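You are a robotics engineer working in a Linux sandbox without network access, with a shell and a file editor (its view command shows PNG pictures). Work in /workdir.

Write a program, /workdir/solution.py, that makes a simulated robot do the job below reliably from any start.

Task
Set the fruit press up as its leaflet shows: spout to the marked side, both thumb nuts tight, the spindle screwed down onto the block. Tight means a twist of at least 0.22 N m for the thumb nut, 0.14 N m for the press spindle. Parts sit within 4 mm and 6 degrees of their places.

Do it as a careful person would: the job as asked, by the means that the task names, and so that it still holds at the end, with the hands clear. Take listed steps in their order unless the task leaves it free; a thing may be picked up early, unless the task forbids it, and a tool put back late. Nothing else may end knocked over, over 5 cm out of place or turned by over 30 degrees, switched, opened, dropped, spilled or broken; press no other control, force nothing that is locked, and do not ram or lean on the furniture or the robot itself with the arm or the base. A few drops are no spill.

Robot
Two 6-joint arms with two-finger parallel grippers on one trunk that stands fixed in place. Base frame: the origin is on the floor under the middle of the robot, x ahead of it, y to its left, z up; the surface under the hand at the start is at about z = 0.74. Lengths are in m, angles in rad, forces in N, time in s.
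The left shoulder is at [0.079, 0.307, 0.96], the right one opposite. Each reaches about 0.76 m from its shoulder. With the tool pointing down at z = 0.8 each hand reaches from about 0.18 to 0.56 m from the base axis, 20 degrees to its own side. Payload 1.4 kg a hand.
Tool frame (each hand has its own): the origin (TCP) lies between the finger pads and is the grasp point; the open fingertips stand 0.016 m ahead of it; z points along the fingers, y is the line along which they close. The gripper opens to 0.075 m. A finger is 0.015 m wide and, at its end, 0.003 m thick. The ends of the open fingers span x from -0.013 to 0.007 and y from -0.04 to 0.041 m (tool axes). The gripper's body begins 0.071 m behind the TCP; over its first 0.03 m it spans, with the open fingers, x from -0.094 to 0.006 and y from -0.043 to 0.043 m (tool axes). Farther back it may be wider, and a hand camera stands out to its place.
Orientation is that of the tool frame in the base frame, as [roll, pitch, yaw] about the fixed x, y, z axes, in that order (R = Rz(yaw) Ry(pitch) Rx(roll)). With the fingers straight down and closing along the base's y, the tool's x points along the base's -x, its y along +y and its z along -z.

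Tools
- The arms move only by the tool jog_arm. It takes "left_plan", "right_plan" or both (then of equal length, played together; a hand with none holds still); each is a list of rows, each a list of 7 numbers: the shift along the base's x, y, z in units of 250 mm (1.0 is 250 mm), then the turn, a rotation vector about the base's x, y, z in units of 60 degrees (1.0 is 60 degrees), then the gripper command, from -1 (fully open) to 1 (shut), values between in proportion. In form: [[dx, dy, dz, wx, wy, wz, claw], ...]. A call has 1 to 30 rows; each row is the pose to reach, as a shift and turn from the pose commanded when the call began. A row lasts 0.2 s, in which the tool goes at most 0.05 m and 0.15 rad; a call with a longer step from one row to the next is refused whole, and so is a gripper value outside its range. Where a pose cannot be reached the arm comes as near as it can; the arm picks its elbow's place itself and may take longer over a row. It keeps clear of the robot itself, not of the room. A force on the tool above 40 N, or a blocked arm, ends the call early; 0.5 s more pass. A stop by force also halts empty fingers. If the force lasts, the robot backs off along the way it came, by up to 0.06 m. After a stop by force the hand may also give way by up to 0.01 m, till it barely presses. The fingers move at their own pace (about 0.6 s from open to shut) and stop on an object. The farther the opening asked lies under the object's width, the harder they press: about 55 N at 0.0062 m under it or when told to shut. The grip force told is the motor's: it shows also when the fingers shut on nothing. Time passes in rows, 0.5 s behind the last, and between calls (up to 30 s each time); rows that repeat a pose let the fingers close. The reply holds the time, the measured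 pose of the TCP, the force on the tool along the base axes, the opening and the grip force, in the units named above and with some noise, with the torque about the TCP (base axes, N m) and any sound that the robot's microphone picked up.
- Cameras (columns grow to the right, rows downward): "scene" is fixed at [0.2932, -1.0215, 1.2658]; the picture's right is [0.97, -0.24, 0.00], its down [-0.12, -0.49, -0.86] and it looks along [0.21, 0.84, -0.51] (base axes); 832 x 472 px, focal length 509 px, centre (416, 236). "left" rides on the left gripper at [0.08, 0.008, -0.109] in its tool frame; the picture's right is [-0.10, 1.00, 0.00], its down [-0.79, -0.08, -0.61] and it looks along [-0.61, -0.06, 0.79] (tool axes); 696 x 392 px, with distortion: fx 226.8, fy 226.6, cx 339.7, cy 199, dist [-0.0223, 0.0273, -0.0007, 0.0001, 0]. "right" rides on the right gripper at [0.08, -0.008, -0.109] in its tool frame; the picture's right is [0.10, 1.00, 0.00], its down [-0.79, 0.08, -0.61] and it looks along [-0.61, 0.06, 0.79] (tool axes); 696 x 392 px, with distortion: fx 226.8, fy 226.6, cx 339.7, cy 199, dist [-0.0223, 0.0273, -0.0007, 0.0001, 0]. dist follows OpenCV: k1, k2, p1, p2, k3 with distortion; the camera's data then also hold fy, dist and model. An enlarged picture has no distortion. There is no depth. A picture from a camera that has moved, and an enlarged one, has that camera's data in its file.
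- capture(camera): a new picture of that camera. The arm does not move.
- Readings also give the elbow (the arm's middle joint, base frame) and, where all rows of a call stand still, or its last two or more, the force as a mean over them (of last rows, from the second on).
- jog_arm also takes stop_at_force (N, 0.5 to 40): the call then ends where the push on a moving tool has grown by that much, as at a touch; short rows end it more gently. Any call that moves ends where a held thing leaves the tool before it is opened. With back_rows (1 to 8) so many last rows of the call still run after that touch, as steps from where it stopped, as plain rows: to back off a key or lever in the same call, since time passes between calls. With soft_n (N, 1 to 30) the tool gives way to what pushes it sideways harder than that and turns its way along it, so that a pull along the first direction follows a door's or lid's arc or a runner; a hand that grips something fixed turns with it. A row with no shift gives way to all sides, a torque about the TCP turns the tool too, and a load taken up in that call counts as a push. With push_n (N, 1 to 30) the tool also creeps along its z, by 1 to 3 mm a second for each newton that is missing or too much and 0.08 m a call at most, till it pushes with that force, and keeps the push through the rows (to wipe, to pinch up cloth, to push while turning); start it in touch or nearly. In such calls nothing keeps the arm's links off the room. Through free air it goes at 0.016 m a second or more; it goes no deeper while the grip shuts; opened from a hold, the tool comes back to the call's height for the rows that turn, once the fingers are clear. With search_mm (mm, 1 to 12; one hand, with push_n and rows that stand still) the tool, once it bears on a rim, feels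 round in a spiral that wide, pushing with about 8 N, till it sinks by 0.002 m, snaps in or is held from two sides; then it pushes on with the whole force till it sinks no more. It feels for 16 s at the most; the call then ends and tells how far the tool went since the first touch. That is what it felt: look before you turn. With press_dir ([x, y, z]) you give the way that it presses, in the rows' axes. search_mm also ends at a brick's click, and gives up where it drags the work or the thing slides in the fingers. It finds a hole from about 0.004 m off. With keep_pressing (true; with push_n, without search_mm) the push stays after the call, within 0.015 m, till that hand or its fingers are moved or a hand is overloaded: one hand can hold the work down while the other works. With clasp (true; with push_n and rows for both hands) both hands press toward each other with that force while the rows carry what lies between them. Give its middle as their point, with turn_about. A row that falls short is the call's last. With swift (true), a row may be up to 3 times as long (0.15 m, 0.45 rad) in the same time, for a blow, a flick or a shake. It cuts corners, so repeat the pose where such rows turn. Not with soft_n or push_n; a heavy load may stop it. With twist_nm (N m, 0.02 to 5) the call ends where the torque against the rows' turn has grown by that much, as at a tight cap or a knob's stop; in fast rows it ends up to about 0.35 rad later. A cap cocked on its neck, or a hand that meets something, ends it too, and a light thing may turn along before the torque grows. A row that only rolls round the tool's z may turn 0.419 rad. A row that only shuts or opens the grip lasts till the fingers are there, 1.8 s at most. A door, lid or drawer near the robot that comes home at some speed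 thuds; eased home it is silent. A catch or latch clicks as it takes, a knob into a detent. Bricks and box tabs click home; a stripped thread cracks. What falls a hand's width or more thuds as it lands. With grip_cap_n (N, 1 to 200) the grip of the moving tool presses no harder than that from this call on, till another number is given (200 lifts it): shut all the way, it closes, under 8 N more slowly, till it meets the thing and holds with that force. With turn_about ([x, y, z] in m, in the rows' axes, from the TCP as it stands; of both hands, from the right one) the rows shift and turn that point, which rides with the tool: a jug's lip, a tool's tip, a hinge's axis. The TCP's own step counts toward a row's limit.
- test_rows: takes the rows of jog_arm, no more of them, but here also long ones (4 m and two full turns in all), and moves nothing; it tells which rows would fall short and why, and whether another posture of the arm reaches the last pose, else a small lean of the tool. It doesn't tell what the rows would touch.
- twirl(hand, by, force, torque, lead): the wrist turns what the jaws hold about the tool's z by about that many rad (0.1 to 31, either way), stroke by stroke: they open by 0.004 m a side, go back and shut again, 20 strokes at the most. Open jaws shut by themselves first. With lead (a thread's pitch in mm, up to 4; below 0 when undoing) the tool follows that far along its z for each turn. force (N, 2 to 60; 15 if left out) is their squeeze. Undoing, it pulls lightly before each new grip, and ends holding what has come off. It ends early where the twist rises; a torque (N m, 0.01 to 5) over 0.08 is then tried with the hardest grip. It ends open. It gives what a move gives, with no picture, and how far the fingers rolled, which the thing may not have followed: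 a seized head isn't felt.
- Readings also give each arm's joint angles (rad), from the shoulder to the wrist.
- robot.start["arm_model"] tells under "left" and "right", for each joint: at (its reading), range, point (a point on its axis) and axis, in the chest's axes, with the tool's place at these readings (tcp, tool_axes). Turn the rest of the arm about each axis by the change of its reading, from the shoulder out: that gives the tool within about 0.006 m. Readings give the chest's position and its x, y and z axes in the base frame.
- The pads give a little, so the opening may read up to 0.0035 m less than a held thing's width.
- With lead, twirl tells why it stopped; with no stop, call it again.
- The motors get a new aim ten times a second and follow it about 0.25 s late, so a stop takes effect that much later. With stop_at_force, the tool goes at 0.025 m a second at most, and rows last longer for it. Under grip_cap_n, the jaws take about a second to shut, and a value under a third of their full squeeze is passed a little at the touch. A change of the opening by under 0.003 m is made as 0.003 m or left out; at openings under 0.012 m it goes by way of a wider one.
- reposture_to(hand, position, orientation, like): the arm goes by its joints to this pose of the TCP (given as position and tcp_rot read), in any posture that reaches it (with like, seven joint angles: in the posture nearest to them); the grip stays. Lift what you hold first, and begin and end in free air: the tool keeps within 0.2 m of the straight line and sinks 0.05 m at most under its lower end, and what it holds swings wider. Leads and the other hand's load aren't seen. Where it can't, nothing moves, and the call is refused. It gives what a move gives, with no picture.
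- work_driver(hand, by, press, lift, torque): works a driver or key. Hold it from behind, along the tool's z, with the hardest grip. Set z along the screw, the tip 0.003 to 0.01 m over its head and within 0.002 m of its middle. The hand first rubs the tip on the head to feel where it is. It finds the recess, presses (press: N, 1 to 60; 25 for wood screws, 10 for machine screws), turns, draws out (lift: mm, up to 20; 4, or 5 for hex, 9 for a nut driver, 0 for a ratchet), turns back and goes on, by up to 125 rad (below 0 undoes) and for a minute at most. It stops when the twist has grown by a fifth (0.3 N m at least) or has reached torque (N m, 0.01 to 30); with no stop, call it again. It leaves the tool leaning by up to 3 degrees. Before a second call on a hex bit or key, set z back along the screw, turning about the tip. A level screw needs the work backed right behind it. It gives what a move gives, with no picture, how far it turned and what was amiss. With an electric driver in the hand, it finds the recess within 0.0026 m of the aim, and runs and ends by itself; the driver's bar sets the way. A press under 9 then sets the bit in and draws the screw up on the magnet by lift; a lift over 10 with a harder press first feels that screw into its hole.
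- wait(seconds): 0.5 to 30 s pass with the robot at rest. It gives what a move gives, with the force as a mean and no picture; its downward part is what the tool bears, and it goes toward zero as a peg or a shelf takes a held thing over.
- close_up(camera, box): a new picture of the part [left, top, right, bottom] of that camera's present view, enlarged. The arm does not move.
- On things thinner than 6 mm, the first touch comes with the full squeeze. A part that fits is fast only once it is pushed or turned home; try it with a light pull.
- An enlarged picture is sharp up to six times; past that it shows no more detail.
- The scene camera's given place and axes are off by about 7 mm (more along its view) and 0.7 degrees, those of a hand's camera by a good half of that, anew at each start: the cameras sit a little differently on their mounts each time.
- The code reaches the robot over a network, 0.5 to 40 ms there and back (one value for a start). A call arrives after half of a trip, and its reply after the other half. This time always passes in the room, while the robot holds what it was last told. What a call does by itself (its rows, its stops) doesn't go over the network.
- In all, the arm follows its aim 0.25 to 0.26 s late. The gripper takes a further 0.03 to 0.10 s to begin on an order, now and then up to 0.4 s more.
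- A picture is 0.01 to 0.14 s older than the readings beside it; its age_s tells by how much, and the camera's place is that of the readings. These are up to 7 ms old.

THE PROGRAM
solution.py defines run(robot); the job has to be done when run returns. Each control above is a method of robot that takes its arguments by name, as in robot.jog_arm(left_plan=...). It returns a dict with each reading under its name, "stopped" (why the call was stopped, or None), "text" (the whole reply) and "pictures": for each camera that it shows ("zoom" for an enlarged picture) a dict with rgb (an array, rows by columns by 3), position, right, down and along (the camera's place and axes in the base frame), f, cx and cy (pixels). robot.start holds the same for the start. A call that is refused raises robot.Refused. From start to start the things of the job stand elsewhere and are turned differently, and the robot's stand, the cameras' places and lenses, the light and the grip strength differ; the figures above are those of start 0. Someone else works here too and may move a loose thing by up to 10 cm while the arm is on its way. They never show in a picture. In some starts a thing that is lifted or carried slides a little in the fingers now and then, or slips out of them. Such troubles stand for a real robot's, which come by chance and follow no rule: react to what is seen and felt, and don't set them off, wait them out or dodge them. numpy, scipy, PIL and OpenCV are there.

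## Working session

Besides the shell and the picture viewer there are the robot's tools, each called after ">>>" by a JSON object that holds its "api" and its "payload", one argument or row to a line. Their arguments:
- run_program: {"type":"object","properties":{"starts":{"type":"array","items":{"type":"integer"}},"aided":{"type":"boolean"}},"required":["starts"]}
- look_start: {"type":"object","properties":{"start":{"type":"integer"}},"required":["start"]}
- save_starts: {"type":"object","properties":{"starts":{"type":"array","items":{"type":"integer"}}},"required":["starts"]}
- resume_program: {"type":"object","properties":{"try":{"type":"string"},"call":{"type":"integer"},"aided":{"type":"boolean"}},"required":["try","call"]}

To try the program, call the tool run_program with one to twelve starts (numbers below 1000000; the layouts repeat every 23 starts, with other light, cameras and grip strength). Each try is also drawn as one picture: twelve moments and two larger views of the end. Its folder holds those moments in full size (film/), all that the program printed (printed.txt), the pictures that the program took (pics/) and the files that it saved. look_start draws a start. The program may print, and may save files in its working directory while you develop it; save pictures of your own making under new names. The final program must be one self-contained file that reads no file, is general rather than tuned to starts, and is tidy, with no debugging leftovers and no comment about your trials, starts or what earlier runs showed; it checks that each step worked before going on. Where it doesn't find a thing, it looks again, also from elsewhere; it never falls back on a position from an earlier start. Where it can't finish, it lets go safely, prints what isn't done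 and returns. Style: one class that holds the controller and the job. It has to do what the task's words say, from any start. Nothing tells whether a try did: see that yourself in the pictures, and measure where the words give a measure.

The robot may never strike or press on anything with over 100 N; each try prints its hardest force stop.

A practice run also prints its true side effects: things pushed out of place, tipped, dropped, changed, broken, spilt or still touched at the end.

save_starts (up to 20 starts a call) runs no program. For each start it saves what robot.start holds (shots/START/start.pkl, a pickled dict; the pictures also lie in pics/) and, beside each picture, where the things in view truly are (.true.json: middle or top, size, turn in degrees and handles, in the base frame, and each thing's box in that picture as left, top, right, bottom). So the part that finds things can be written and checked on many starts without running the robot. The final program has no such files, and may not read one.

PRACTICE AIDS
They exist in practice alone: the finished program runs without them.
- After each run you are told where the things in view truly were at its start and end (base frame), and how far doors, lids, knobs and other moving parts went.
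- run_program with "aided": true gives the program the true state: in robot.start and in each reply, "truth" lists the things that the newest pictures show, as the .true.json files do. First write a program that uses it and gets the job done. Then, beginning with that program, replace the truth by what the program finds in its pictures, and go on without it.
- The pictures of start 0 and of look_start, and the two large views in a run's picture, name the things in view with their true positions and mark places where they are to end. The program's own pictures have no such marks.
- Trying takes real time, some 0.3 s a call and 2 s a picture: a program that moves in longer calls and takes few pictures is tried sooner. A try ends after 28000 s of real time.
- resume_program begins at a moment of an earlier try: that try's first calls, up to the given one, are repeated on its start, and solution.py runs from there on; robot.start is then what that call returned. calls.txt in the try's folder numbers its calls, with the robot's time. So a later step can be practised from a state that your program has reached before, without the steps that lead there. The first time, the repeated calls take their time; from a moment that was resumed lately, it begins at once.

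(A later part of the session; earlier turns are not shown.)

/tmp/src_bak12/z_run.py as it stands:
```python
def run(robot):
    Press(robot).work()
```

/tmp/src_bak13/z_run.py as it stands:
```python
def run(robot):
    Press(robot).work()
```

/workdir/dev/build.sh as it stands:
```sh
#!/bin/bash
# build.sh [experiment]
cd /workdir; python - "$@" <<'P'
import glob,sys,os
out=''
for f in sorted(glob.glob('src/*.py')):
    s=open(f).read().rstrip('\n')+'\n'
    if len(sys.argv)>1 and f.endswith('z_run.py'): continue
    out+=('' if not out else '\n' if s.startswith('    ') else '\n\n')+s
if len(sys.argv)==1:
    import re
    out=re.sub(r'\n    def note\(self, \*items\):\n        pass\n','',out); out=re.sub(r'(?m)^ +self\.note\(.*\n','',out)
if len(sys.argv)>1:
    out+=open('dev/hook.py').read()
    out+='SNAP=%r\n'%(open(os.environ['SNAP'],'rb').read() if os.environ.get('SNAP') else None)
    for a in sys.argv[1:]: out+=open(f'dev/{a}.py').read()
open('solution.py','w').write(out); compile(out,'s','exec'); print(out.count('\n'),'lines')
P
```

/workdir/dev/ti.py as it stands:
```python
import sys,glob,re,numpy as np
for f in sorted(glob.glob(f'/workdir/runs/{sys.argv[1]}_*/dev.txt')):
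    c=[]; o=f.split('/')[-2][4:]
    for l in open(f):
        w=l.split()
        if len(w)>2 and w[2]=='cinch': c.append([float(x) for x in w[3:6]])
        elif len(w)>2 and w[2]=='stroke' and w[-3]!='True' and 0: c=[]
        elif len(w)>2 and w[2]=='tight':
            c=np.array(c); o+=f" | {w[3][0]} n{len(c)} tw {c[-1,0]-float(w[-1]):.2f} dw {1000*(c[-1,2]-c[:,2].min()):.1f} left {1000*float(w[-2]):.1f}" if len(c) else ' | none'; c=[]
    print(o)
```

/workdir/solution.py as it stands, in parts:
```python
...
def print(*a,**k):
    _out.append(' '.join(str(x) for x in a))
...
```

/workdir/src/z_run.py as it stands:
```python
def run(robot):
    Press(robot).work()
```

>>> {"api": "run_program", "payload": {
  "starts": [157,155],
  "aided": true
}}

```text
start 157: the program ran to its end; ended at 287 s after 229 calls; force stops 0; side effects: none; picture: runs/042_start157/film.png
truly, at the start (base frame, m): juice pan middle [0.514, 0.3, 0.751], turned -63.0 degrees; slatted press basket middle [0.667, -0.15, 0.782], turned -179.0 degrees; pressing plate middle [0.5, 0.531, 0.754], turned -180.0 degrees; packing block middle [0.355, 0.08, 0.756], turned 135.0 degrees; cross beam middle [0.607, -0.339, 0.751], turned 122.0 degrees; thumb nut middle [0.474, -0.19, 0.793], turned -111.0 degrees; thumb nut middle [0.456, -0.236, 0.793], turned -111.0 degrees; press spindle middle [0.32, -0.334, 0.748], turned 113.0 degrees; press frame middle [0.545, 0.05, 0.833], turned -90.0 degrees; spindle rest middle [0.454, -0.241, 0.761], turned -111.0 degrees
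truly, at the end (base frame, m): juice pan middle [0.514, 0.3, 0.751], turned -63.0 degrees; slatted press basket middle [0.667, -0.15, 0.782], turned -179.0 degrees; pressing plate middle [0.5, 0.531, 0.754], turned -180.0 degrees; packing block middle [0.355, 0.08, 0.756], turned 135.0 degrees; cross beam middle [0.607, -0.339, 0.751], turned 122.0 degrees; thumb nut middle [0.474, -0.19, 0.793], turned -111.0 degrees; thumb nut middle [0.456, -0.236, 0.793], turned -111.0 degrees; press spindle middle [0.32, -0.334, 0.748], turned 113.0 degrees; spindle rest middle [0.454, -0.241, 0.761], turned -111.0 degrees; press frame middle [0.529, 0.043, 0.833], turned -99.0 degrees
[100 130s] draws 30 (np.float64(0.446688417754137), 'right')
BEFORE [0.5457 0.0476] -90.20443980960917
[104 137s] drawn [-0.4, -0.5, -0.2, -0.4, -0.3, -0.2] [2.8, 2.1, 0.1] 0.0168
[105 139s] drawn [-1.3, 1.3, 0.1, -0.0, -0.9, 0.3] [9.7, 4.3, 0.0] 0.0168
[106 140s] drawn [-10.3, -1.0, 0.7, -0.1, -0.9, 0.8] [11.3, 3.8, -0.1] 0.0168
[107 141s] drawn [-14.4, -1.0, 1.1, 0.1, -0.3, -0.0] [12.1, 2.6, -1.2] 0.0168
[108 142s] drawn [-21.6, -2.3, 0.8, -0.2, -0.0, -0.8] [9.4, 1.3, 0.3] 0.0168
[109 144s] drawn [-24.7, -2.3, 0.8, -0.1, -0.2, -0.7] [12.1, 2.1, 0.1] 0.0168
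[110 145s] drawn [-28.9, -2.3, 1.1, -0.1, -0.0, -0.4] [13.0, 1.9, 1.1] 0.0168
[111 146s] drawn [-33.7, -2.6, 1.2, 0.1, -0.2, -0.4] [11.0, 1.0, 1.5] 0.0166
AFTER [0.5301 0.0396] -99.08240964372328 [([0.529, 0.043, 0.833], -99.0)] 11
AFTER [np.float64(inf), np.float64(1.11)]
real 323 sim 287.1 calls 229 in calls 257

start 155: the program ran to its end; ended at 265 s after 210 calls; force stops 0; side effects: none; picture: runs/042_start155/film.png
truly, at the start (base frame, m): juice pan middle [0.466, 0.184, 0.751], turned -69.0 degrees; slatted press basket middle [0.492, -0.249, 0.782], turned 173.0 degrees; pressing plate middle [0.359, 0.359, 0.754], turned -123.0 degrees; packing block middle [0.611, 0.34, 0.756], turned -110.0 degrees; cross beam middle [0.648, -0.385, 0.751], turned -99.0 degrees; thumb nut middle [0.424, -0.381, 0.793], turned -115.0 degrees; thumb nut middle [0.403, -0.426, 0.793], turned -115.0 degrees; press spindle middle [0.565, -0.443, 0.748], turned -33.0 degrees; spindle rest middle [0.401, -0.431, 0.761], turned -115.0 degrees; press frame middle [0.545, -0.05, 0.833], turned -90.0 degrees
truly, at the end (base frame, m): juice pan middle [0.466, 0.184, 0.751], turned -69.0 degrees; slatted press basket middle [0.492, -0.249, 0.782], turned 173.0 degrees; pressing plate middle [0.359, 0.359, 0.754], turned -123.0 degrees; cross beam middle [0.648, -0.385, 0.751], turned -99.0 degrees; thumb nut middle [0.424, -0.381, 0.793], turned -115.0 degrees; thumb nut middle [0.403, -0.426, 0.793], turned -115.0 degrees; press spindle middle [0.565, -0.443, 0.748], turned -33.0 degrees; spindle rest middle [0.401, -0.431, 0.761], turned -115.0 degrees; press frame middle [0.527, -0.05, 0.833], turned -81.0 degrees
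[108 125s] draws 35 (np.float64(0.42624022163920827), 'right')
BEFORE [ 0.5475 -0.0511] -90.33417103144333
[112 135s] drawn [-0.1, 0.3, -0.1, 0.3, -0.4, 0.1] [5.1, 2.8, -0.6] 0.0168
[113 137s] drawn [-1.6, 0.5, 0.4, 0.8, -1.1, -0.1] [10.6, 5.7, -1.4] 0.0168
[114 138s] drawn [-10.4, 0.5, 0.1, 0.6, -0.9, -0.4] [7.8, 3.9, -1.0] 0.0168
[115 139s] drawn [-16.2, 0.1, 0.7, 0.1, 0.0, -0.3] [12.4, 5.5, -1.4] 0.0168
[116 140s] drawn [-21.3, -0.2, 0.3, -0.0, 0.1, -0.4] [10.0, 4.4, 0.0] 0.0168
[117 141s] drawn [-26.3, -0.6, 0.4, 0.1, -0.1, -0.3] [10.9, 5.6, 0.1] 0.0168
[118 143s] drawn [-29.0, -0.5, 0.3, 0.0, -0.0, -0.2] [10.7, 4.5, -0.5] 0.0168
[119 144s] drawn [-34.3, -0.6, 0.4, 0.0, 0.0, -0.3] [10.7, 4.1, -0.1] 0.0168
AFTER [ 0.5289 -0.0511] -81.55016653321323 [([0.527, -0.05, 0.833], -81.0)] 11
AFTER [np.float64(1.31), np.float64(inf)]
real 305 sim 265.4 calls 210 in calls 248
```

```bash
cd /workdir; cp -r src /tmp/src_bak14; dev/build.sh devp e10
```

```text
2098 lines
```

>>> {"api": "run_program", "payload": {
  "starts": [157,155,180,178,203,201,164,177,169,171,176,179],
  "aided": true
}}

```text
start 157: the program ran to its end; ended at 1780 s after 1294 calls; force stops 0; side effects: none; picture: runs/043_start157/film.png
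truly, at the start (base frame, m): juice pan middle [0.514, 0.3, 0.751], turned -63.0 degrees; slatted press basket middle [0.667, -0.15, 0.782], turned -179.0 degrees; pressing plate middle [0.5, 0.531, 0.754], turned -180.0 degrees; packing block middle [0.355, 0.08, 0.756], turned 135.0 degrees; cross beam middle [0.607, -0.339, 0.751], turned 122.0 degrees; thumb nut middle [0.474, -0.19, 0.793], turned -111.0 degrees; thumb nut middle [0.456, -0.236, 0.793], turned -111.0 degrees; press spindle middle [0.32, -0.334, 0.748], turned 113.0 degrees; press frame middle [0.545, 0.05, 0.833], turned -90.0 degrees; spindle rest middle [0.454, -0.241, 0.761], turned -111.0 degrees
truly, at the end (base frame, m): juice pan middle [0.514, 0.046, 0.777], turned -98.0 degrees; slatted press basket middle [0.53, 0.044, 0.812], turned 175.0 degrees; pressing plate middle [0.529, 0.043, 0.846], turned 135.0 degrees; packing block middle [0.53, 0.043, 0.86], turned -166.0 degrees; cross beam middle [0.531, 0.042, 0.907], turned -98.0 degrees; thumb nut middle [0.518, -0.044, 0.929], turned 38.0 degrees; thumb nut middle [0.543, 0.13, 0.929], turned -17.0 degrees; press spindle middle [0.531, 0.042, 0.925], turned 100.0 degrees; spindle rest middle [0.454, -0.241, 0.761], turned -111.0 degrees
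The press is set up.
real 2576 sim 1779.6 calls 1294 in calls 2316

start 155: the program ran to its end; ended at 1966 s after 1358 calls; force stops 0; side effects: none; picture: runs/043_start155/film.png
truly, at the start (base frame, m): juice pan middle [0.466, 0.184, 0.751], turned -69.0 degrees; slatted press basket middle [0.492, -0.249, 0.782], turned 173.0 degrees; pressing plate middle [0.359, 0.359, 0.754], turned -123.0 degrees; packing block middle [0.611, 0.34, 0.756], turned -110.0 degrees; cross beam middle [0.648, -0.385, 0.751], turned -99.0 degrees; thumb nut middle [0.424, -0.381, 0.793], turned -115.0 degrees; thumb nut middle [0.403, -0.426, 0.793], turned -115.0 degrees; press spindle middle [0.565, -0.443, 0.748], turned -33.0 degrees; spindle rest middle [0.401, -0.431, 0.761], turned -115.0 degrees; press frame middle [0.545, -0.05, 0.833], turned -90.0 degrees
truly, at the end (base frame, m): juice pan middle [0.509, -0.052, 0.777], turned -80.0 degrees; slatted press basket middle [0.525, -0.05, 0.812], turned 145.0 degrees; pressing plate middle [0.526, -0.049, 0.846], turned -106.0 degrees; packing block middle [0.526, -0.049, 0.86], turned -124.0 degrees; cross beam middle [0.526, -0.049, 0.907], turned 100.0 degrees; thumb nut middle [0.54, -0.136, 0.929], turned -33.0 degrees; thumb nut middle [0.512, 0.037, 0.929], turned 0.0 degrees; press spindle middle [0.526, -0.049, 0.925], turned 73.0 degrees; spindle rest middle [0.401, -0.431, 0.761], turned -115.0 degrees
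Trying again: the pan is not where it was
Trying again: stopped in row 3 (right hand): the held thing left the tool; the commanded pose is now the measured one
Trying again: stopped in row 8 (right hand): the held thing left the tool; the commanded pose is now the measured one
Trying again: there is no way for the beam
Trying again: there is no way for the beam
The press is set up.
real 2721 sim 1965.5 calls 1358 in calls 2416

start 180: the program ran to its end; ended at 1651 s after 1199 calls; force stops 0; side effects: none; picture: runs/043_start180/film.png
truly, at the start (base frame, m): juice pan middle [0.514, 0.3, 0.751], turned -63.0 degrees; slatted press basket middle [0.667, -0.15, 0.782], turned -179.0 degrees; pressing plate middle [0.5, 0.531, 0.754], turned -180.0 degrees; packing block middle [0.355, 0.08, 0.756], turned 135.0 degrees; cross beam middle [0.607, -0.339, 0.751], turned 122.0 degrees; thumb nut middle [0.474, -0.19, 0.793], turned -111.0 degrees; thumb nut middle [0.456, -0.236, 0.793], turned -111.0 degrees; press spindle middle [0.32, -0.334, 0.748], turned 113.0 degrees; press frame middle [0.545, 0.05, 0.833], turned -90.0 degrees; spindle rest middle [0.454, -0.241, 0.761], turned -111.0 degrees
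truly, at the end (base frame, m): juice pan middle [0.513, 0.046, 0.777], turned -98.0 degrees; slatted press basket middle [0.528, 0.043, 0.812], turned 163.0 degrees; pressing plate middle [0.529, 0.044, 0.846], turned 137.0 degrees; packing block middle [0.529, 0.043, 0.86], turned -135.0 degrees; cross beam middle [0.53, 0.042, 0.907], turned -99.0 degrees; thumb nut middle [0.517, -0.044, 0.929], turned -34.0 degrees; thumb nut middle [0.543, 0.13, 0.929], turned -20.0 degrees; press spindle middle [0.53, 0.042, 0.925], turned 91.0 degrees; spindle rest middle [0.454, -0.241, 0.761], turned -111.0 degrees
The press is set up.
real 2348 sim 1651.1 calls 1199 in calls 2109

start 178: the program ran to its end; ended at 1768 s after 1267 calls; force stops 0; side effects: none; picture: runs/043_start178/film.png
truly, at the start (base frame, m): juice pan middle [0.466, 0.184, 0.751], turned -69.0 degrees; slatted press basket middle [0.492, -0.249, 0.782], turned 173.0 degrees; pressing plate middle [0.359, 0.359, 0.754], turned -123.0 degrees; packing block middle [0.611, 0.34, 0.756], turned -110.0 degrees; cross beam middle [0.648, -0.385, 0.751], turned -99.0 degrees; thumb nut middle [0.424, -0.381, 0.793], turned -115.0 degrees; thumb nut middle [0.403, -0.426, 0.793], turned -115.0 degrees; press spindle middle [0.565, -0.443, 0.748], turned -33.0 degrees; spindle rest middle [0.401, -0.431, 0.761], turned -115.0 degrees; press frame middle [0.545, -0.05, 0.833], turned -90.0 degrees
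truly, at the end (base frame, m): juice pan middle [0.51, -0.053, 0.777], turned -81.0 degrees; slatted press basket middle [0.526, -0.05, 0.812], turned -170.0 degrees; pressing plate middle [0.527, -0.051, 0.846], turned -107.0 degrees; packing block middle [0.527, -0.05, 0.86], turned -140.0 degrees; cross beam middle [0.528, -0.052, 0.907], turned 99.0 degrees; thumb nut middle [0.513, 0.036, 0.929], turned 88.0 degrees; thumb nut middle [0.541, -0.138, 0.929], turned 74.0 degrees; press spindle middle [0.528, -0.052, 0.925], turned 74.0 degrees; spindle rest middle [0.401, -0.431, 0.761], turned -115.0 degrees
Trying again: the spindle slid toward the fingertips
The press is set up.
real 2489 sim 1767.6 calls 1267 in calls 2239

start 203: the program ran to its end; ended at 1768 s after 1260 calls; force stops 0; side effects: none; picture: runs/043_start203/film.png
truly, at the start (base frame, m): juice pan middle [0.514, 0.3, 0.751], turned -63.0 degrees; slatted press basket middle [0.667, -0.15, 0.782], turned -179.0 degrees; pressing plate middle [0.5, 0.531, 0.754], turned -180.0 degrees; packing block middle [0.355, 0.08, 0.756], turned 135.0 degrees; cross beam middle [0.607, -0.339, 0.751], turned 122.0 degrees; thumb nut middle [0.474, -0.19, 0.793], turned -111.0 degrees; thumb nut middle [0.456, -0.236, 0.793], turned -111.0 degrees; press spindle middle [0.32, -0.334, 0.748], turned 113.0 degrees; spindle rest middle [0.454, -0.241, 0.761], turned -111.0 degrees; press frame middle [0.545, 0.05, 0.833], turned -90.0 degrees
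truly, at the end (base frame, m): juice pan middle [0.515, 0.045, 0.777], turned -98.0 degrees; slatted press basket middle [0.53, 0.044, 0.812], turned 173.0 degrees; pressing plate middle [0.531, 0.045, 0.846], turned 136.0 degrees; packing block middle [0.531, 0.045, 0.86], turned -166.0 degrees; cross beam middle [0.531, 0.042, 0.907], turned -98.0 degrees; thumb nut middle [0.517, -0.044, 0.929], turned -40.0 degrees; thumb nut middle [0.543, 0.13, 0.929], turned -15.0 degrees; press spindle middle [0.531, 0.042, 0.925], turned 98.0 degrees; spindle rest middle [0.454, -0.241, 0.761], turned -111.0 degrees
Trying again: the pan is not where it was
Trying again: stopped in row 6 (left hand): the held thing left the tool; the commanded pose is now the measured one
The press is set up.
real 2513 sim 1767.6 calls 1260 in calls 2233

start 201: the program ran to its end; ended at 1791 s after 1293 calls; force stops 0; side effects: none; picture: runs/043_start201/film.png
truly, at the start (base frame, m): juice pan middle [0.466, 0.184, 0.751], turned -69.0 degrees; slatted press basket middle [0.492, -0.249, 0.782], turned 173.0 degrees; pressing plate middle [0.359, 0.359, 0.754], turned -123.0 degrees; packing block middle [0.611, 0.34, 0.756], turned -110.0 degrees; cross beam middle [0.648, -0.385, 0.751], turned -99.0 degrees; thumb nut middle [0.424, -0.381, 0.793], turned -115.0 degrees; thumb nut middle [0.403, -0.426, 0.793], turned -115.0 degrees; press spindle middle [0.565, -0.443, 0.748], turned -33.0 degrees; spindle rest middle [0.401, -0.431, 0.761], turned -115.0 degrees; press frame middle [0.545, -0.05, 0.833], turned -90.0 degrees
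truly, at the end (base frame, m): juice pan middle [0.51, -0.053, 0.777], turned -81.0 degrees; slatted press basket middle [0.527, -0.05, 0.812], turned -170.0 degrees; pressing plate middle [0.528, -0.05, 0.846], turned -107.0 degrees; packing block middle [0.527, -0.049, 0.86], turned -140.0 degrees; cross beam middle [0.528, -0.05, 0.907], turned -82.0 degrees; thumb nut middle [0.54, -0.138, 0.929], turned -37.0 degrees; thumb nut middle [0.514, 0.036, 0.929], turned -6.0 degrees; press spindle middle [0.528, -0.05, 0.925], turned 77.0 degrees; spindle rest middle [0.401, -0.431, 0.761], turned -115.0 degrees
Trying again: there is no way for the beam
The press is set up.
real 2557 sim 1791.4 calls 1293 in calls 2279

start 164: the program ran to its end; ended at 1706 s after 1134 calls; force stops 0; side effects: none; picture: runs/043_start164/film.png
truly, at the start (base frame, m): juice pan middle [0.295, 0.297, 0.751], turned 125.0 degrees; slatted press basket middle [0.572, -0.16, 0.782], turned -126.0 degrees; pressing plate middle [0.453, 0.484, 0.754], turned -131.0 degrees; packing block middle [0.704, 0.29, 0.756], turned 38.0 degrees; cross beam middle [0.603, -0.337, 0.751], turned 173.0 degrees; thumb nut middle [0.346, -0.253, 0.793], turned -75.0 degrees; thumb nut middle [0.359, -0.302, 0.793], turned -75.0 degrees; press spindle middle [0.252, -0.03, 0.748], turned -115.0 degrees; spindle rest middle [0.36, -0.306, 0.761], turned -75.0 degrees; press frame middle [0.495, 0.05, 0.833], turned -90.0 degrees
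truly, at the end (base frame, m): juice pan middle [0.479, 0.051, 0.777], turned -90.0 degrees; slatted press basket middle [0.495, 0.051, 0.812], turned -112.0 degrees; pressing plate middle [0.496, 0.05, 0.846], turned -147.0 degrees; packing block middle [0.496, 0.051, 0.86], turned 37.0 degrees; cross beam middle [0.496, 0.049, 0.907], turned -90.0 degrees; thumb nut middle [0.495, 0.138, 0.929], turned 31.0 degrees; thumb nut middle [0.495, -0.038, 0.929], turned 44.0 degrees; press spindle middle [0.496, 0.049, 0.925], turned 109.0 degrees; spindle rest middle [0.36, -0.306, 0.761], turned -75.0 degrees
Trying again: the pan is not where it was
The press is set up.
real 2393 sim 1706.0 calls 1134 in calls 2153

start 177: the program ran to its end; ended at 1552 s after 1079 calls; force stops 0; side effects: none; picture: runs/043_start177/film.png
truly, at the start (base frame, m): juice pan middle [0.425, 0.205, 0.751], turned -89.0 degrees; slatted press basket middle [0.495, -0.198, 0.782], turned -85.0 degrees; pressing plate middle [0.282, 0.375, 0.754], turned -29.0 degrees; packing block middle [0.511, 0.434, 0.756], turned 114.0 degrees; cross beam middle [0.642, -0.358, 0.751], turned -4.0 degrees; thumb nut middle [0.365, -0.279, 0.793], turned -108.0 degrees; thumb nut middle [0.349, -0.327, 0.793], turned -108.0 degrees; press spindle middle [0.604, -0.18, 0.748], turned -180.0 degrees; press frame middle [0.495, 0.0, 0.833], turned -90.0 degrees; spindle rest middle [0.348, -0.331, 0.761], turned -108.0 degrees
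truly, at the end (base frame, m): juice pan middle [0.48, -0.001, 0.777], turned -90.0 degrees; slatted press basket middle [0.496, -0.001, 0.812], turned 0.0 degrees; pressing plate middle [0.495, -0.001, 0.846], turned -148.0 degrees; packing block middle [0.495, 0.0, 0.86], turned 48.0 degrees; cross beam middle [0.495, 0.0, 0.907], turned 90.0 degrees; thumb nut middle [0.496, -0.088, 0.929], turned -13.0 degrees; thumb nut middle [0.495, 0.088, 0.929], turned -18.0 degrees; press spindle middle [0.495, 0.0, 0.925], turned 92.0 degrees; spindle rest middle [0.346, -0.331, 0.761], turned -107.0 degrees
Trying again: the basket is not where it was
The press is set up.
real 2235 sim 1552.3 calls 1079 in calls 1997

start 169: the program ran to its end; ended at 1508 s after 1040 calls; force stops 0; side effects: none; picture: runs/043_start169/film.png
truly, at the start (base frame, m): juice pan middle [0.475, 0.018, 0.751], turned -35.0 degrees; slatted press basket middle [0.297, -0.26, 0.782], turned 83.0 degrees; pressing plate middle [0.477, 0.22, 0.754], turned -2.0 degrees; packing block middle [0.624, -0.11, 0.756], turned 50.0 degrees; cross beam middle [0.552, -0.547, 0.751], turned 93.0 degrees; thumb nut middle [0.455, -0.615, 0.793], turned -88.0 degrees; thumb nut middle [0.457, -0.665, 0.793], turned -88.0 degrees; press spindle middle [0.43, -0.423, 0.748], turned -124.0 degrees; clay seedling pot middle [0.05, 0.605, 0.964], turned 0.0 degrees; press frame middle [0.495, -0.25, 0.833], turned -90.0 degrees
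truly, at the end (base frame, m): juice pan middle [0.479, -0.251, 0.777], turned -89.0 degrees; slatted press basket middle [0.495, -0.251, 0.812], turned -32.0 degrees; pressing plate middle [0.496, -0.251, 0.846], turned -19.0 degrees; packing block middle [0.496, -0.252, 0.86], turned 33.0 degrees; cross beam middle [0.495, -0.249, 0.907], turned -90.0 degrees; thumb nut middle [0.495, -0.162, 0.929], turned 75.0 degrees; thumb nut middle [0.495, -0.338, 0.929], turned 49.0 degrees; press spindle middle [0.495, -0.249, 0.925], turned 50.0 degrees; clay seedling pot middle [0.05, 0.605, 0.964], turned 0.0 degrees; press frame middle [0.495, -0.25, 0.833], turned -90.0 degrees; clay seedling pot middle [-0.1, 0.605, 0.964], turned 0.0 degrees
Trying again: the pan is not where it was
The press is set up.
real 2196 sim 1507.8 calls 1040 in calls 1993

start 171: the program ran to its end; ended at 1578 s after 1131 calls; force stops 0; side effects: none; picture: runs/043_start171/film.png
truly, at the start (base frame, m): juice pan middle [0.541, 0.076, 0.751], turned 2.0 degrees; slatted press basket middle [0.276, -0.263, 0.782], turned 148.0 degrees; pressing plate middle [0.474, 0.251, 0.754], turned 99.0 degrees; packing block middle [0.378, 0.053, 0.756], turned 78.0 degrees; cross beam middle [0.582, -0.466, 0.751], turned -112.0 degrees; thumb nut middle [0.412, -0.455, 0.793], turned -105.0 degrees; thumb nut middle [0.399, -0.503, 0.793], turned -105.0 degrees; press spindle middle [0.372, -0.601, 0.748], turned 82.0 degrees; press frame middle [0.495, -0.15, 0.833], turned -90.0 degrees; spindle rest middle [0.398, -0.508, 0.761], turned -105.0 degrees; clay seedling pot middle [0.05, 0.705, 0.964], turned 0.0 degrees
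truly, at the end (base frame, m): juice pan middle [0.479, -0.15, 0.777], turned -89.0 degrees; slatted press basket middle [0.496, -0.149, 0.812], turned -2.0 degrees; pressing plate middle [0.495, -0.149, 0.846], turned 109.0 degrees; packing block middle [0.494, -0.149, 0.86], turned 81.0 degrees; cross beam middle [0.494, -0.151, 0.907], turned -90.0 degrees; thumb nut middle [0.495, -0.062, 0.929], turned 92.0 degrees; thumb nut middle [0.495, -0.238, 0.929], turned 26.0 degrees; press spindle middle [0.494, -0.151, 0.925], turned 73.0 degrees; spindle rest middle [0.397, -0.507, 0.761], turned -106.0 degrees; clay seedling pot middle [0.05, 0.705, 0.964], turned 0.0 degrees; press frame middle [0.495, -0.15, 0.833], turned -90.0 degrees
The press is set up.
real 2332 sim 1578.4 calls 1131 in calls 2098

start 176: the program ran to its end; ended at 1634 s after 1139 calls; force stops 0; side effects: none; picture: runs/043_start176/film.png
truly, at the start (base frame, m): juice pan middle [0.502, 0.141, 0.751], turned 3.0 degrees; slatted press basket middle [0.287, -0.231, 0.782], turned -172.0 degrees; pressing plate middle [0.349, 0.236, 0.754], turned -162.0 degrees; packing block middle [0.633, 0.206, 0.756], turned 161.0 degrees; cross beam middle [0.657, -0.474, 0.751], turned -92.0 degrees; thumb nut middle [0.371, -0.401, 0.793], turned -63.0 degrees; thumb nut middle [0.394, -0.446, 0.793], turned -63.0 degrees; press spindle middle [0.519, -0.539, 0.748], turned 147.0 degrees; press frame middle [0.495, -0.1, 0.833], turned -90.0 degrees; spindle rest middle [0.396, -0.45, 0.761], turned -63.0 degrees
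truly, at the end (base frame, m): juice pan middle [0.477, -0.1, 0.777], turned -89.0 degrees; slatted press basket middle [0.495, -0.1, 0.812], turned 35.0 degrees; pressing plate middle [0.495, -0.101, 0.846], turned 129.0 degrees; packing block middle [0.495, -0.1, 0.86], turned 148.0 degrees; cross beam middle [0.496, -0.101, 0.907], turned 90.0 degrees; thumb nut middle [0.495, -0.012, 0.929], turned 147.0 degrees; thumb nut middle [0.495, -0.188, 0.929], turned 21.0 degrees; press spindle middle [0.496, -0.101, 0.925], turned 94.0 degrees; spindle rest middle [0.396, -0.45, 0.761], turned -63.0 degrees; press frame middle [0.495, -0.1, 0.833], turned -90.0 degrees
The press is set up.
real 2343 sim 1634.0 calls 1139 in calls 2113

start 179: the program ran to its end; ended at 1547 s after 1089 calls; force stops 0; side effects: none; picture: runs/043_start179/film.png
truly, at the start (base frame, m): juice pan middle [0.56, 0.172, 0.751], turned -179.0 degrees; slatted press basket middle [0.431, -0.258, 0.782], turned -102.0 degrees; pressing plate middle [0.414, 0.285, 0.754], turned -76.0 degrees; packing block middle [0.544, 0.298, 0.756], turned -90.0 degrees; cross beam middle [0.644, -0.367, 0.751], turned 170.0 degrees; thumb nut middle [0.435, -0.36, 0.793], turned -84.0 degrees; thumb nut middle [0.44, -0.41, 0.793], turned -84.0 degrees; press spindle middle [0.404, -0.559, 0.748], turned -120.0 degrees; press frame middle [0.495, -0.05, 0.833], turned -90.0 degrees; spindle rest middle [0.44, -0.415, 0.761], turned -84.0 degrees
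truly, at the end (base frame, m): juice pan middle [0.478, -0.048, 0.777], turned -90.0 degrees; slatted press basket middle [0.494, -0.05, 0.812], turned -111.0 degrees; pressing plate middle [0.495, -0.049, 0.846], turned -58.0 degrees; packing block middle [0.494, -0.049, 0.86], turned -140.0 degrees; cross beam middle [0.496, -0.051, 0.907], turned -90.0 degrees; thumb nut middle [0.495, 0.038, 0.929], turned 106.0 degrees; thumb nut middle [0.495, -0.138, 0.929], turned 0.0 degrees; press spindle middle [0.496, -0.051, 0.925], turned 59.0 degrees; spindle rest middle [0.44, -0.415, 0.761], turned -84.0 degrees
Trying again: stopped in row 6 (left hand): the held thing left the tool; the commanded pose is now the measured one
The press is set up.
real 2237 sim 1547.3 calls 1089 in calls 2031
```

```bash
cd /workdir/dev; python ti.py 043; for r in 155 201; do echo == $r; awk '/INSTALL beam/,/INSTALL nut 1/' ../runs/043_start$r/dev.txt | grep -v -E " lead |bearing|review" | cut -c1-150 | grep -v " miss \| gauge " | head -40; done
```

```text
start155 | n n5 tw 0.47 dw 0.0 left 0.4 | n n14 tw 0.42 dw 0.0 left -0.2 | s n3 tw 0.44 dw 0.0 left 0.5
start157 | n n11 tw 0.63 dw 0.0 left -0.3 | n n11 tw 0.48 dw 0.0 left 0.2 | s n2 tw 0.46 dw 0.0 left 0.5
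start164 | n n13 tw 0.47 dw 0.0 left 0.2 | n n9 tw 0.69 dw 0.0 left 0.1 | s n1 tw 0.66 dw 0.0 left 1.6
start169 | n n2 tw 0.60 dw 0.0 left 0.3 | n n12 tw 0.66 dw 0.0 left -0.8 | s n2 tw 0.43 dw 0.0 left 0.5
start171 | n n10 tw 0.61 dw 0.0 left -1.5 | n n10 tw 0.52 dw 0.3 left -0.2 | s n1 tw 0.37 dw 0.0 left 0.2
start176 | n n10 tw 0.61 dw 0.0 left 0.3 | n n15 tw 0.52 dw 0.3 left -0.7 | s n2 tw 0.48 dw 0.0 left 0.1
start177 | n n13 tw 0.46 dw 0.2 left 0.2 | n n3 tw 0.45 dw 0.2 left -0.7 | s n6 tw 0.35 dw 0.4 left 0.0
start178 | n n4 tw 0.42 dw 0.0 left 0.5 | n n9 tw 0.54 dw 0.0 left -0.7 | s n2 tw 0.57 dw 0.0 left -0.4
start179 | n n10 tw 0.52 dw 0.0 left 0.4 | n n7 tw 0.49 dw 0.0 left -0.7 | s n2 tw 0.40 dw 0.0 left -0.2
start180 | n n12 tw 0.45 dw 0.0 left -0.1 | n n5 tw 0.71 dw 0.0 left -0.5 | s n2 tw 0.74 dw 0.0 left 0.7
start201 | n n6 tw 0.60 dw 0.0 left 0.1 | n n3 tw 0.77 dw 0.0 left -0.0 | s n4 tw 0.34 dw 0.0 left 0.6
start203 | n n10 tw 0.43 dw 0.0 left -0.9 | n n7 tw 0.42 dw 0.0 left -0.1 | s n2 tw 0.56 dw 0.0 left 0.4
== 155
INSTALL beam
[589 672s] plan beam left cost inf final tilt 30 heading -99 at [-0.06   0.     0.012]
[589 672s] tows 13 (np.float64(18.412111551495265), 'right')
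[592 680s] look right beam 0.89 [-1.5, 0.5, -0.5, 0.0, -0.1, 0.1] vs true [-1.1, 1.1, -0.9, 0.1, -0.4, -0.3]
[594 681s] look right beam 0.87 [-1.0, -2.5, -0.4, 0.1, -0.1, 0.2] vs true [-2.1, -1.4, -1.3, 0.2, -0.5, -0.1]
[600 686s] towing [ 0.6994 -0.3095  0.7572]
[606 696s] towed [ 0.6226 -0.2959  0.7679] [3.1, -1.6, 5.0] [ 0.6169 -0.388   0.7394] -71.4219
[612 708s] scan right beam 0.93 1.0 [ 0.6162 -0.3805  0.7392] vs true [0.5, -1.4, -0.8, 0.2, -0.3, -0.8]
[613 708s] scan right spindle 0.26 1.0 [ 1.0858 -0.7164  0.7448] 
[617 717s] scan left spindle 0.28 1.0 [ 0.8595 -0.8228  0.75  ] 
[618 717s] scan left spindle 0.72 1.0 [ 0.5926 -0.4085  0.7393] vs true [-0.1, -4.6, -4.6, 0.4, 1.4, -1.0]
[621 726s] look right beam 0.93 [0.1, 2.0, 0.6, 0.0, -0.1, 0.3] vs true [0.6, 0.6, -0.2, 0.3, -0.4, -0.5]
[623 728s] look right spindle 0.59 [1.6, 1.2, 1.8, 0.2, -0.0, 0.7] vs true [1.5, -3.3, -2.7, 0.6, 1.3, -0.3]
[623 728s] plan beam right cost 5.17 final tilt 30 heading -249 at [-0.02  -0.     0.012]
[625 733s] look right beam 0.79 [0.6, -1.1, 1.3, -0.1, -0.0, 0.1] vs true [1.3, -0.6, 1.1, 0.2, -0.4, -0.5]
[627 735s] look right beam 0.76 [-0.2, -2.5, 0.4, -0.0, -0.0, -0.3] vs true [1.0, -3.1, 1.6, 0.1, -0.4, -0.7]
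[634 741s] took right beam 0.0356
[639 747s] hold right beam 0.77 [-0.3, 0.6, -0.2, -0.2, -0.1, 0.3] 
[639 747s] plan beam right cost 4.42 stage [ 0.3183 -0.1922] tilt 30 heading -70 at 
Trying again: there is no way for the beam
[641 758s] hold right beam 0.68 [0.0, 0.1, 0.0, -0.1, 0.0, 0.1] 
[641 758s] plan beam right cost 4.4 stage [ 0.3572 -0.1574] tilt 29 heading -74 at 
Trying again: there is no way for the beam
[643 770s] hold right beam 0.72 [-0.0, 0.1, 0.2, -0.1, 0.0, 0.0] 
[643 770s] plan beam right cost 4.42 stage [ 0.3252 -0.1717] tilt 29 heading -74 at 
[651 805s] hold right beam 0.68 [0.2, 0.2, -0.6, -0.1, -0.0, -0.1] 
[657 813s] look right beam 0.76 [1.2, -1.4, 1.9, 0.2, 0.1, 0.1] vs true [1.7, 1.0, 1.9, 0.2, 0.1, -1.1]
[657 813s] plan beam left cost 2.23 final tilt 50 heading -73 at [0.    0.    0.012]
[660 821s] look left beam 0.83 [-1.3, 0.7, -2.0, -0.0, -0.1, 0.4] vs true [0.4, 1.7, -0.1, 0.2, -0.0, -0.6]
[662 823s] look left beam 0.78 [0.2, -0.2, -0.3, -0.1, -0.1, -0.0] vs true [0.5, 1.5, -0.5, 0.1, -0.1, -0.6]
[667 828s] took left beam 0.0356
[671 833s] hold left beam 0.77 [0.5, 0.6, 0.4, -0.6, -0.3, 0.5] 
[671 833s] plan beam left cost 1.36 final tilt 49 heading -81 at 
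[676 841s] hold left beam 0.79 [-0.1, 0.0, -0.3, 0.2, -0.0, -0.0] 
[716 874s] seated beam ([-0.3, -0.2, 1.3, 0.2, -0.4, 0.4], 'vs true [-0.3, -0.2, 1.3, 0.2, -0.4, -0.6]', 'z', 0.1573)
INSTALL nut 1
== 201
INSTALL beam
[581 626s] plan beam left cost inf final tilt 30 heading -99 at [-0.06   0.     0.012]
[581 626s] tows 13 (np.float64(18.6501926020338), 'right')
[584 634s] look right beam 0.82 [-1.1, -2.6, -0.3, 0.1, -0.2, -0.2] vs true [3.4, -2.5, -0.5, -0.0, -0.6, 0.2]
[586 635s] look right beam 0.77 [-0.4, 0.0, 0.2, -0.0, -0.2, -0.1] vs true [3.0, -2.5, -0.3, -0.0, -0.7, 0.1]
[593 641s] towing [ 0.6939 -0.3562  0.7576]
[599 651s] towed [ 0.6189 -0.3426  0.7696] [4.0, -1.1, 4.6] [ 0.5992 -0.392   0.7394] -67.6615
[605 662s] scan right beam 0.8 0.98 [ 0.6053 -0.3836  0.7391] vs true [4.6, -2.1, -0.9, 0.1, -0.3, 0.3]
[606 662s] scan right spindle 0.54 1.0 [ 0.5863 -0.4029  0.7443] vs true [2.6, -2.3, -0.5, -1.7, -1.8, -0.0]
[607 662s] scan right spindle 0.55 1.0 [ 0.5878 -0.4036  0.7435] vs true [4.2, -3.0, -1.3, 0.3, -0.6, 0.0]
[608 662s] scan right spindle 0.32 0.9 [ 0.4507 -0.7291  0.7438] 
[612 672s] scan left spindle 0.23 1.0 [ 0.7806 -0.8296  0.7475] 
[613 672s] scan left spindle 0.25 1.0 [ 0.5677 -0.851   0.7475] 
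[614 672s] scan left spindle 0.52 1.0 [ 0.5868 -0.4038  0.7401] vs true [3.2, -3.3, -4.7, -2.9, -3.2, -0.8]
[618 681s] scan right spindle 0.58 0.85 [ 0.585  -0.4024  0.7445] vs true [1.3, -1.8, -0.3, -2.8, -1.1, -0.5]
[619 681s] scan right spindle 0.42 0.39 [ 0.5567 -0.8123  0.7429] 
[623 690s] scan left spindle 0.3 1.0 [ 0.8689 -0.8166  0.7478] 
[624 690s] scan left spindle 0.28 1.0 [ 0.8022 -0.8247  0.7561] 
[625 690s] scan left spindle 0.28 1.0 [ 0.765  -0.8533  0.7536] 
[628 700s] look right beam 0.84 [-0.7, 0.6, 0.4, 0.1, -0.2, -0.1] vs true [3.8, -1.4, -0.5, 0.2, -0.5, 0.2]
[630 702s] look right spindle 0.58 [3.2, 0.2, -0.1, -0.5, -7.0, 1.5] vs true [4.5, -1.6, -0.4, -3.2, -8.1, 0.8]
[630 702s] plan beam right cost 5.18 final tilt 30 heading -252 at [-0.02   0.     0.012]
[632 707s] look right beam 0.76 [0.2, 0.7, 2.4, -0.2, -0.0, 0.1] vs true [4.0, -0.7, 1.9, -0.0, -0.5, 0.3]
[634 709s] look right beam 0.77 [-0.3, -3.0, 0.5, -0.1, -0.0, -0.1] vs true [3.8, -3.7, 2.5, -0.1, -0.5, 0.2]
[640 715s] took right beam 0.0356
[645 720s] hold right beam 0.8 [-0.4, 0.8, -0.2, -0.2, 0.3, 0.0] 
[645 720s] plan beam right cost 4.47 stage [ 0.3174 -0.1714] tilt 30 heading -68 at 
Trying again: there is no way for the beam
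[647 731s] hold right beam 0.74 [-0.1, 0.0, 0.3, -0.2, 0.4, 0.1] 
[647 731s] plan beam right cost 4.49 stage [ 0.3783 -0.1489] tilt 30 heading -233 at 
[652 748s] hold right beam 0.74 [-0.1, -0.2, -0.5, -0.4, 0.1, -0.0] 
[658 756s] look right beam 0.77 [1.0, 1.8, 1.2, -0.0, -0.0, 0.4] vs true [1.9, -3.1, 1.2, -0.0, -0.0, -0.1]
[658 756s] plan beam left cost 2.4 final tilt 50 heading -53 at [0.    0.    0.012]
[661 767s] look left beam 0.81 [-2.6, 3.3, -1.3, 0.0, -0.1, 0.2] vs true [-0.8, 0.1, -0.1, 0.0, -0.1, 0.1]
[663 768s] look left beam 0.72 [0.2, 0.5, -0.5, -0.0, -0.1, 0.0] vs true [-0.6, 0.6, -0.7, -0.0, -0.1, 0.1]
[670 775s] took left beam 0.036
[674 780s] hold left beam 0.77 [-0.5, 0.2, -0.2, 0.1, 0.4, -0.3] 
[674 780s] plan beam left cost 1.35 final tilt 50 heading -81 at 
[679 788s] hold left beam 0.76 [0.1, 0.3, -0.0, 0.2, -0.1, 0.1] 
[722 822s] seated beam ([0.2, 1.8, -1.1, -0.1, -0.3, 0.1], 'vs true [1.2, 0.8, -1.1, -0.0, -0.3, 0.1]', 'z', 0.1549)
```

```bash
cd /workdir; dev/build.sh; awk 'length>120{print FILENAME": "FNR": "length}' solution.py; python -m pyflakes solution.py 2>&1 | head; grep -n -i -E "note|debug|trial|start [0-9]|run [0-9]|truth|open\(" solution.py; python - <<'P'
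import re,ast
s=open('/workdir/solution.py').read(); t=ast.parse(s)
names=[n.name for n in ast.walk(t) if isinstance(n,ast.FunctionDef)]+[x.id for n in t.body if isinstance(n,ast.Assign) for g in n.targets for x in ast.walk(g) if isinstance(x,ast.Name)]
print([n for n in names if len(re.findall(r'\b'+n+r'\b',s))<2])
for f in ast.walk(t):
    if isinstance(f,ast.FunctionDef):
        st={x.id for x in ast.walk(f) if isinstance(x,ast.Name) and isinstance(x.ctx,ast.Store)}; ld={x.id for x in ast.walk(f) if isinstance(x,ast.Name) and isinstance(x.ctx,ast.Load)}
        args={a.arg for a in f.args.args}-{'self'}
        if (st|args)-ld-{'_'}: print(f.name,(st|args)-ld-{'_'})
P
sed -n 60,225p solution.py
```

```text
1977 lines
solution.py: 1469: 122
solution.py: 1554: 121
python3.13: No module named pyflakes
1484:        """The cost and the pose of the best stop on the table for a new grip. Every other trial is near the best."""
1494:        for trial in range(min(len(spots), 600)):
1495:            if trial > 160 and cost < DETOUR + 2:
1497:            near = trial % 2 and trial > 60 and stop is not None
['__init__']
    """The nudge that leads from start to end."""
    spin = end[..., :3, :3] @ np.swapaxes(start[..., :3, :3], -1, -2)
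    return np.concatenate([(end - start)[..., :3, 3], Rotation.from_matrix(spin).as_rotvec()], -1)


def blend(start, end, count):
    return nudge(start, np.linspace(0, 1, count)[:, None] * gap(start, end))


def yaw_of(pose):
    return np.arctan2(pose[1, 0], pose[0, 0])


def heading_of(tool):
    """The bearing toward which a tool with level jaws faces."""
    return np.arctan2(tool[1, 1], tool[0, 1]) - PI / 2


def lean_of(pose):
    return np.arccos(np.clip(pose[2, 2], -1, 1))


def wrap(angle, period=2 * PI):
    return (angle + period / 2) % period - period / 2


def unit(vectors):
    return vectors / (norm(vectors, axis=-1, keepdims=True) + 1e-12)


def carried(covariance, lever):
    """The covariance of a pose, told for a point at this lever from its origin."""
    jacobian = np.eye(6)
    jacobian[:3, 3:] = np.cross(np.eye(3), lever).T
    return jacobian @ covariance @ jacobian.T


def spread(across, up, lean, yaw):
    return np.diag(np.square([across, across, up, lean, lean, yaw]))


# Shapes: edges that a camera can match, and solids that block a hand or a view.

def ring(radius, z, count, place=EYE, arc=(0, 2 * PI), lobes=0.0):
    angles = arc[0] + (arc[1] - arc[0]) * (np.arange(count)[:, None] + [0.5, 0.501]) / count
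    radii = radius + lobes * np.cos(8 * angles)
    pairs = apply(place, np.stack([radii * np.cos(angles), radii * np.sin(angles), 0 * angles + z], -1))
    return [("edge", pairs[:, 0], unit(pairs[:, 1] - pairs[:, 0]))]


def line(start, end, count, place=EYE):
    start, end = apply(place, [start, end])
    points = start + (np.arange(count)[:, None] + 0.5) / count * (end - start)
    return [("edge", points, np.tile(unit(end - start), (count, 1)))]


def tube(radius, low, high, count=0, place=EYE, bore=-1.0):
    """A cylinder along z, with count points on each of its two outlines."""
    return [("tube", inv(place), radius, low, high, bore, count)]


def hull(corners):
    corners = np.array(corners, float)
    mesh = ConvexHull(corners)
    return [("hull", np.unique(mesh.equations.round(7), axis=0), corners[mesh.simplices])]


def box(low, high, counts=None):
    spans = np.array([low, high], float).T
    corners = [(x, y, z) for x in spans[0] for y in spans[1] for z in spans[2]]
    parts = hull(corners)
    for axis, count in enumerate(counts or ()):
        for corner in corners:
            if count and corner[axis] == low[axis]:
                inset = np.eye(3)[axis] * 0.003
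                parts += line(corner + inset, np.where(inset > 0, high, corner) - inset, count)
    return parts


def skin(solid):
    """Balls (x, y, z, radius) that stand for a solid when it is checked for clearance."""
    if solid[0] == "hull":
        weights = np.array([(a, b, 24 - a - b) for a in range(25) for b in range(25 - a)]) / 24
        points = (weights @ solid[2]).reshape(-1, 3)
        points = points[np.unique((points / 0.014).round(), axis=0, return_index=True)[1]]
        sides = np.linspace(solid[2], np.roll(solid[2], 1, axis=1), 4).reshape(-1, 3)
        points = np.unique(np.vstack([sides, points]).round(5), axis=0)
        return np.c_[points, np.zeros(len(points))]
    _, local, radius, low, high, _, _ = solid
    if high - low > 2.2 * radius:
        heights = np.linspace(low + radius, high - radius, int((high - low) / radius) + 1)
        return np.c_[apply(inv(local), np.outer(heights, [0, 0, 1])), 0 * heights + radius]
    heights = np.linspace(low, high, int((high - low) / 0.03) + 2)
    points = np.vstack([ring(radius, z, int(radius * 450) + 4, inv(local))[0][1] for z in heights])
    return np.c_[points, np.zeros(len(points))]


def shape(parts, pad=0.0):
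    edges = [part for part in parts if part[0] == "edge"] or [("edge", np.zeros((0, 3)), np.zeros((0, 3)))]
    solids = [part for part in parts if part[0] != "edge"]
    points = np.vstack([edge[1] for edge in edges])
    balls = np.vstack([skin(solid) for solid in solids]) + [0, 0, 0, pad] if solids else np.c_[points, 0 * points[:, 0]]
    middle = (balls[:, :3].min(0) + balls[:, :3].max(0)) / 2
    return dict(points=points, tangents=np.vstack([edge[2] for edge in edges]), solids=solids, balls=balls,
                middle=middle, radius=(norm(balls[:, :3] - middle, axis=1) + balls[:, 3]).max())


def distance(form, points):
    """How far points (in the shape's axes) are from the shape; below zero inside it."""
    result = np.full(len(points), np.inf)
    for solid in form["solids"]:
        if solid[0] == "hull":
            away = (points @ solid[1][:, :3].T + solid[1][:, 3]).max(1)
        else:
            _, local, radius, low, high, bore, _ = solid
            x, y, z = apply(local, points).T
            sides = np.array([np.maximum(np.hypot(x, y) - radius, bore - np.hypot(x, y)),
                              np.maximum(low - z, z - high)])
            away = np.hypot(*np.maximum(sides, 0)) + np.minimum(sides.max(0), 0)
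        result = np.minimum(result, away)
    return result


def hidden(form, eye, points, pad):
    """Which points (in the shape's axes) the shape, grown by pad, hides from the eye."""
    result = np.zeros(len(points), bool)
    for solid in form["solids"]:
        if solid[0] == "hull":
            outside = points @ solid[1][:, :3].T + solid[1][:, 3] - pad
            rate = (eye - points) @ solid[1][:, :3].T + 1e-12
            enter = np.where(rate < 0, -outside / rate, 0).max(1)
            leave = np.where(rate > 0, -outside / rate, 1).min(1)
            result |= np.maximum(enter, 0) < np.minimum(leave, 1)
        else:
            _, local, radius, low, high, bore, _ = solid
            start = apply(local, points)
            ray = apply(local, eye) - start + 1e-12
            ends = np.clip((np.array([[low - pad], [high + pad]]) - start[:, 2]) / ray[:, 2], 0, 1)
            enter, leave = ends.min(0), ends.max(0)
            nearest = -(start[:, :2] * ray[:, :2]).sum(1) / (ray[:, :2] ** 2).sum(1)
            steps = np.array([np.clip(nearest, enter, leave), enter, leave])
            off_axis = norm(start[:, :2] + steps[..., None] * ray[:, :2], axis=2)
            result |= (enter < leave) & (off_axis[0] < radius + pad) & (off_axis[1:].max(0) > bore - pad)
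    return result


def contours(form, eye):
    """Points and tangents of the shape's edges, with the outlines of its cylinders for this eye."""
    points, tangents = [form["points"]], [form["tangents"]]
    for solid in form["solids"]:
        if solid[0] == "tube" and solid[6]:
            _, local, radius, low, high, _, count = solid
            x, y, _ = apply(local, eye)[0]
            angles = np.arctan2(y, x) + np.repeat([-1, 1], count) * np.arccos(radius / max(np.hypot(x, y), radius))
            heights = np.tile(low + (high - low) * (np.arange(count) + 0.5) / count, 2)
            points.append(apply(inv(local), np.c_[radius * np.cos(angles), radius * np.sin(angles), heights]))
            tangents.append(np.tile(local[2, :3], (2 * count, 1)))
    return np.vstack(points), np.vstack(tangents)


# The parts of the press. The frame's x runs through its posts; the spout's side is -y.

POST_X, POST_TOP, STUD_TOP, BASE_TOP = 0.088, 0.155, 0.192, 0.025
BEAM_TOP, BAR_Z = 0.021, 0.0852
PINS = turn("z", np.radians([45, 135, -70, -110])) @ shift(x=0.072)
ACROSS = turn("y", PI / 2)
```

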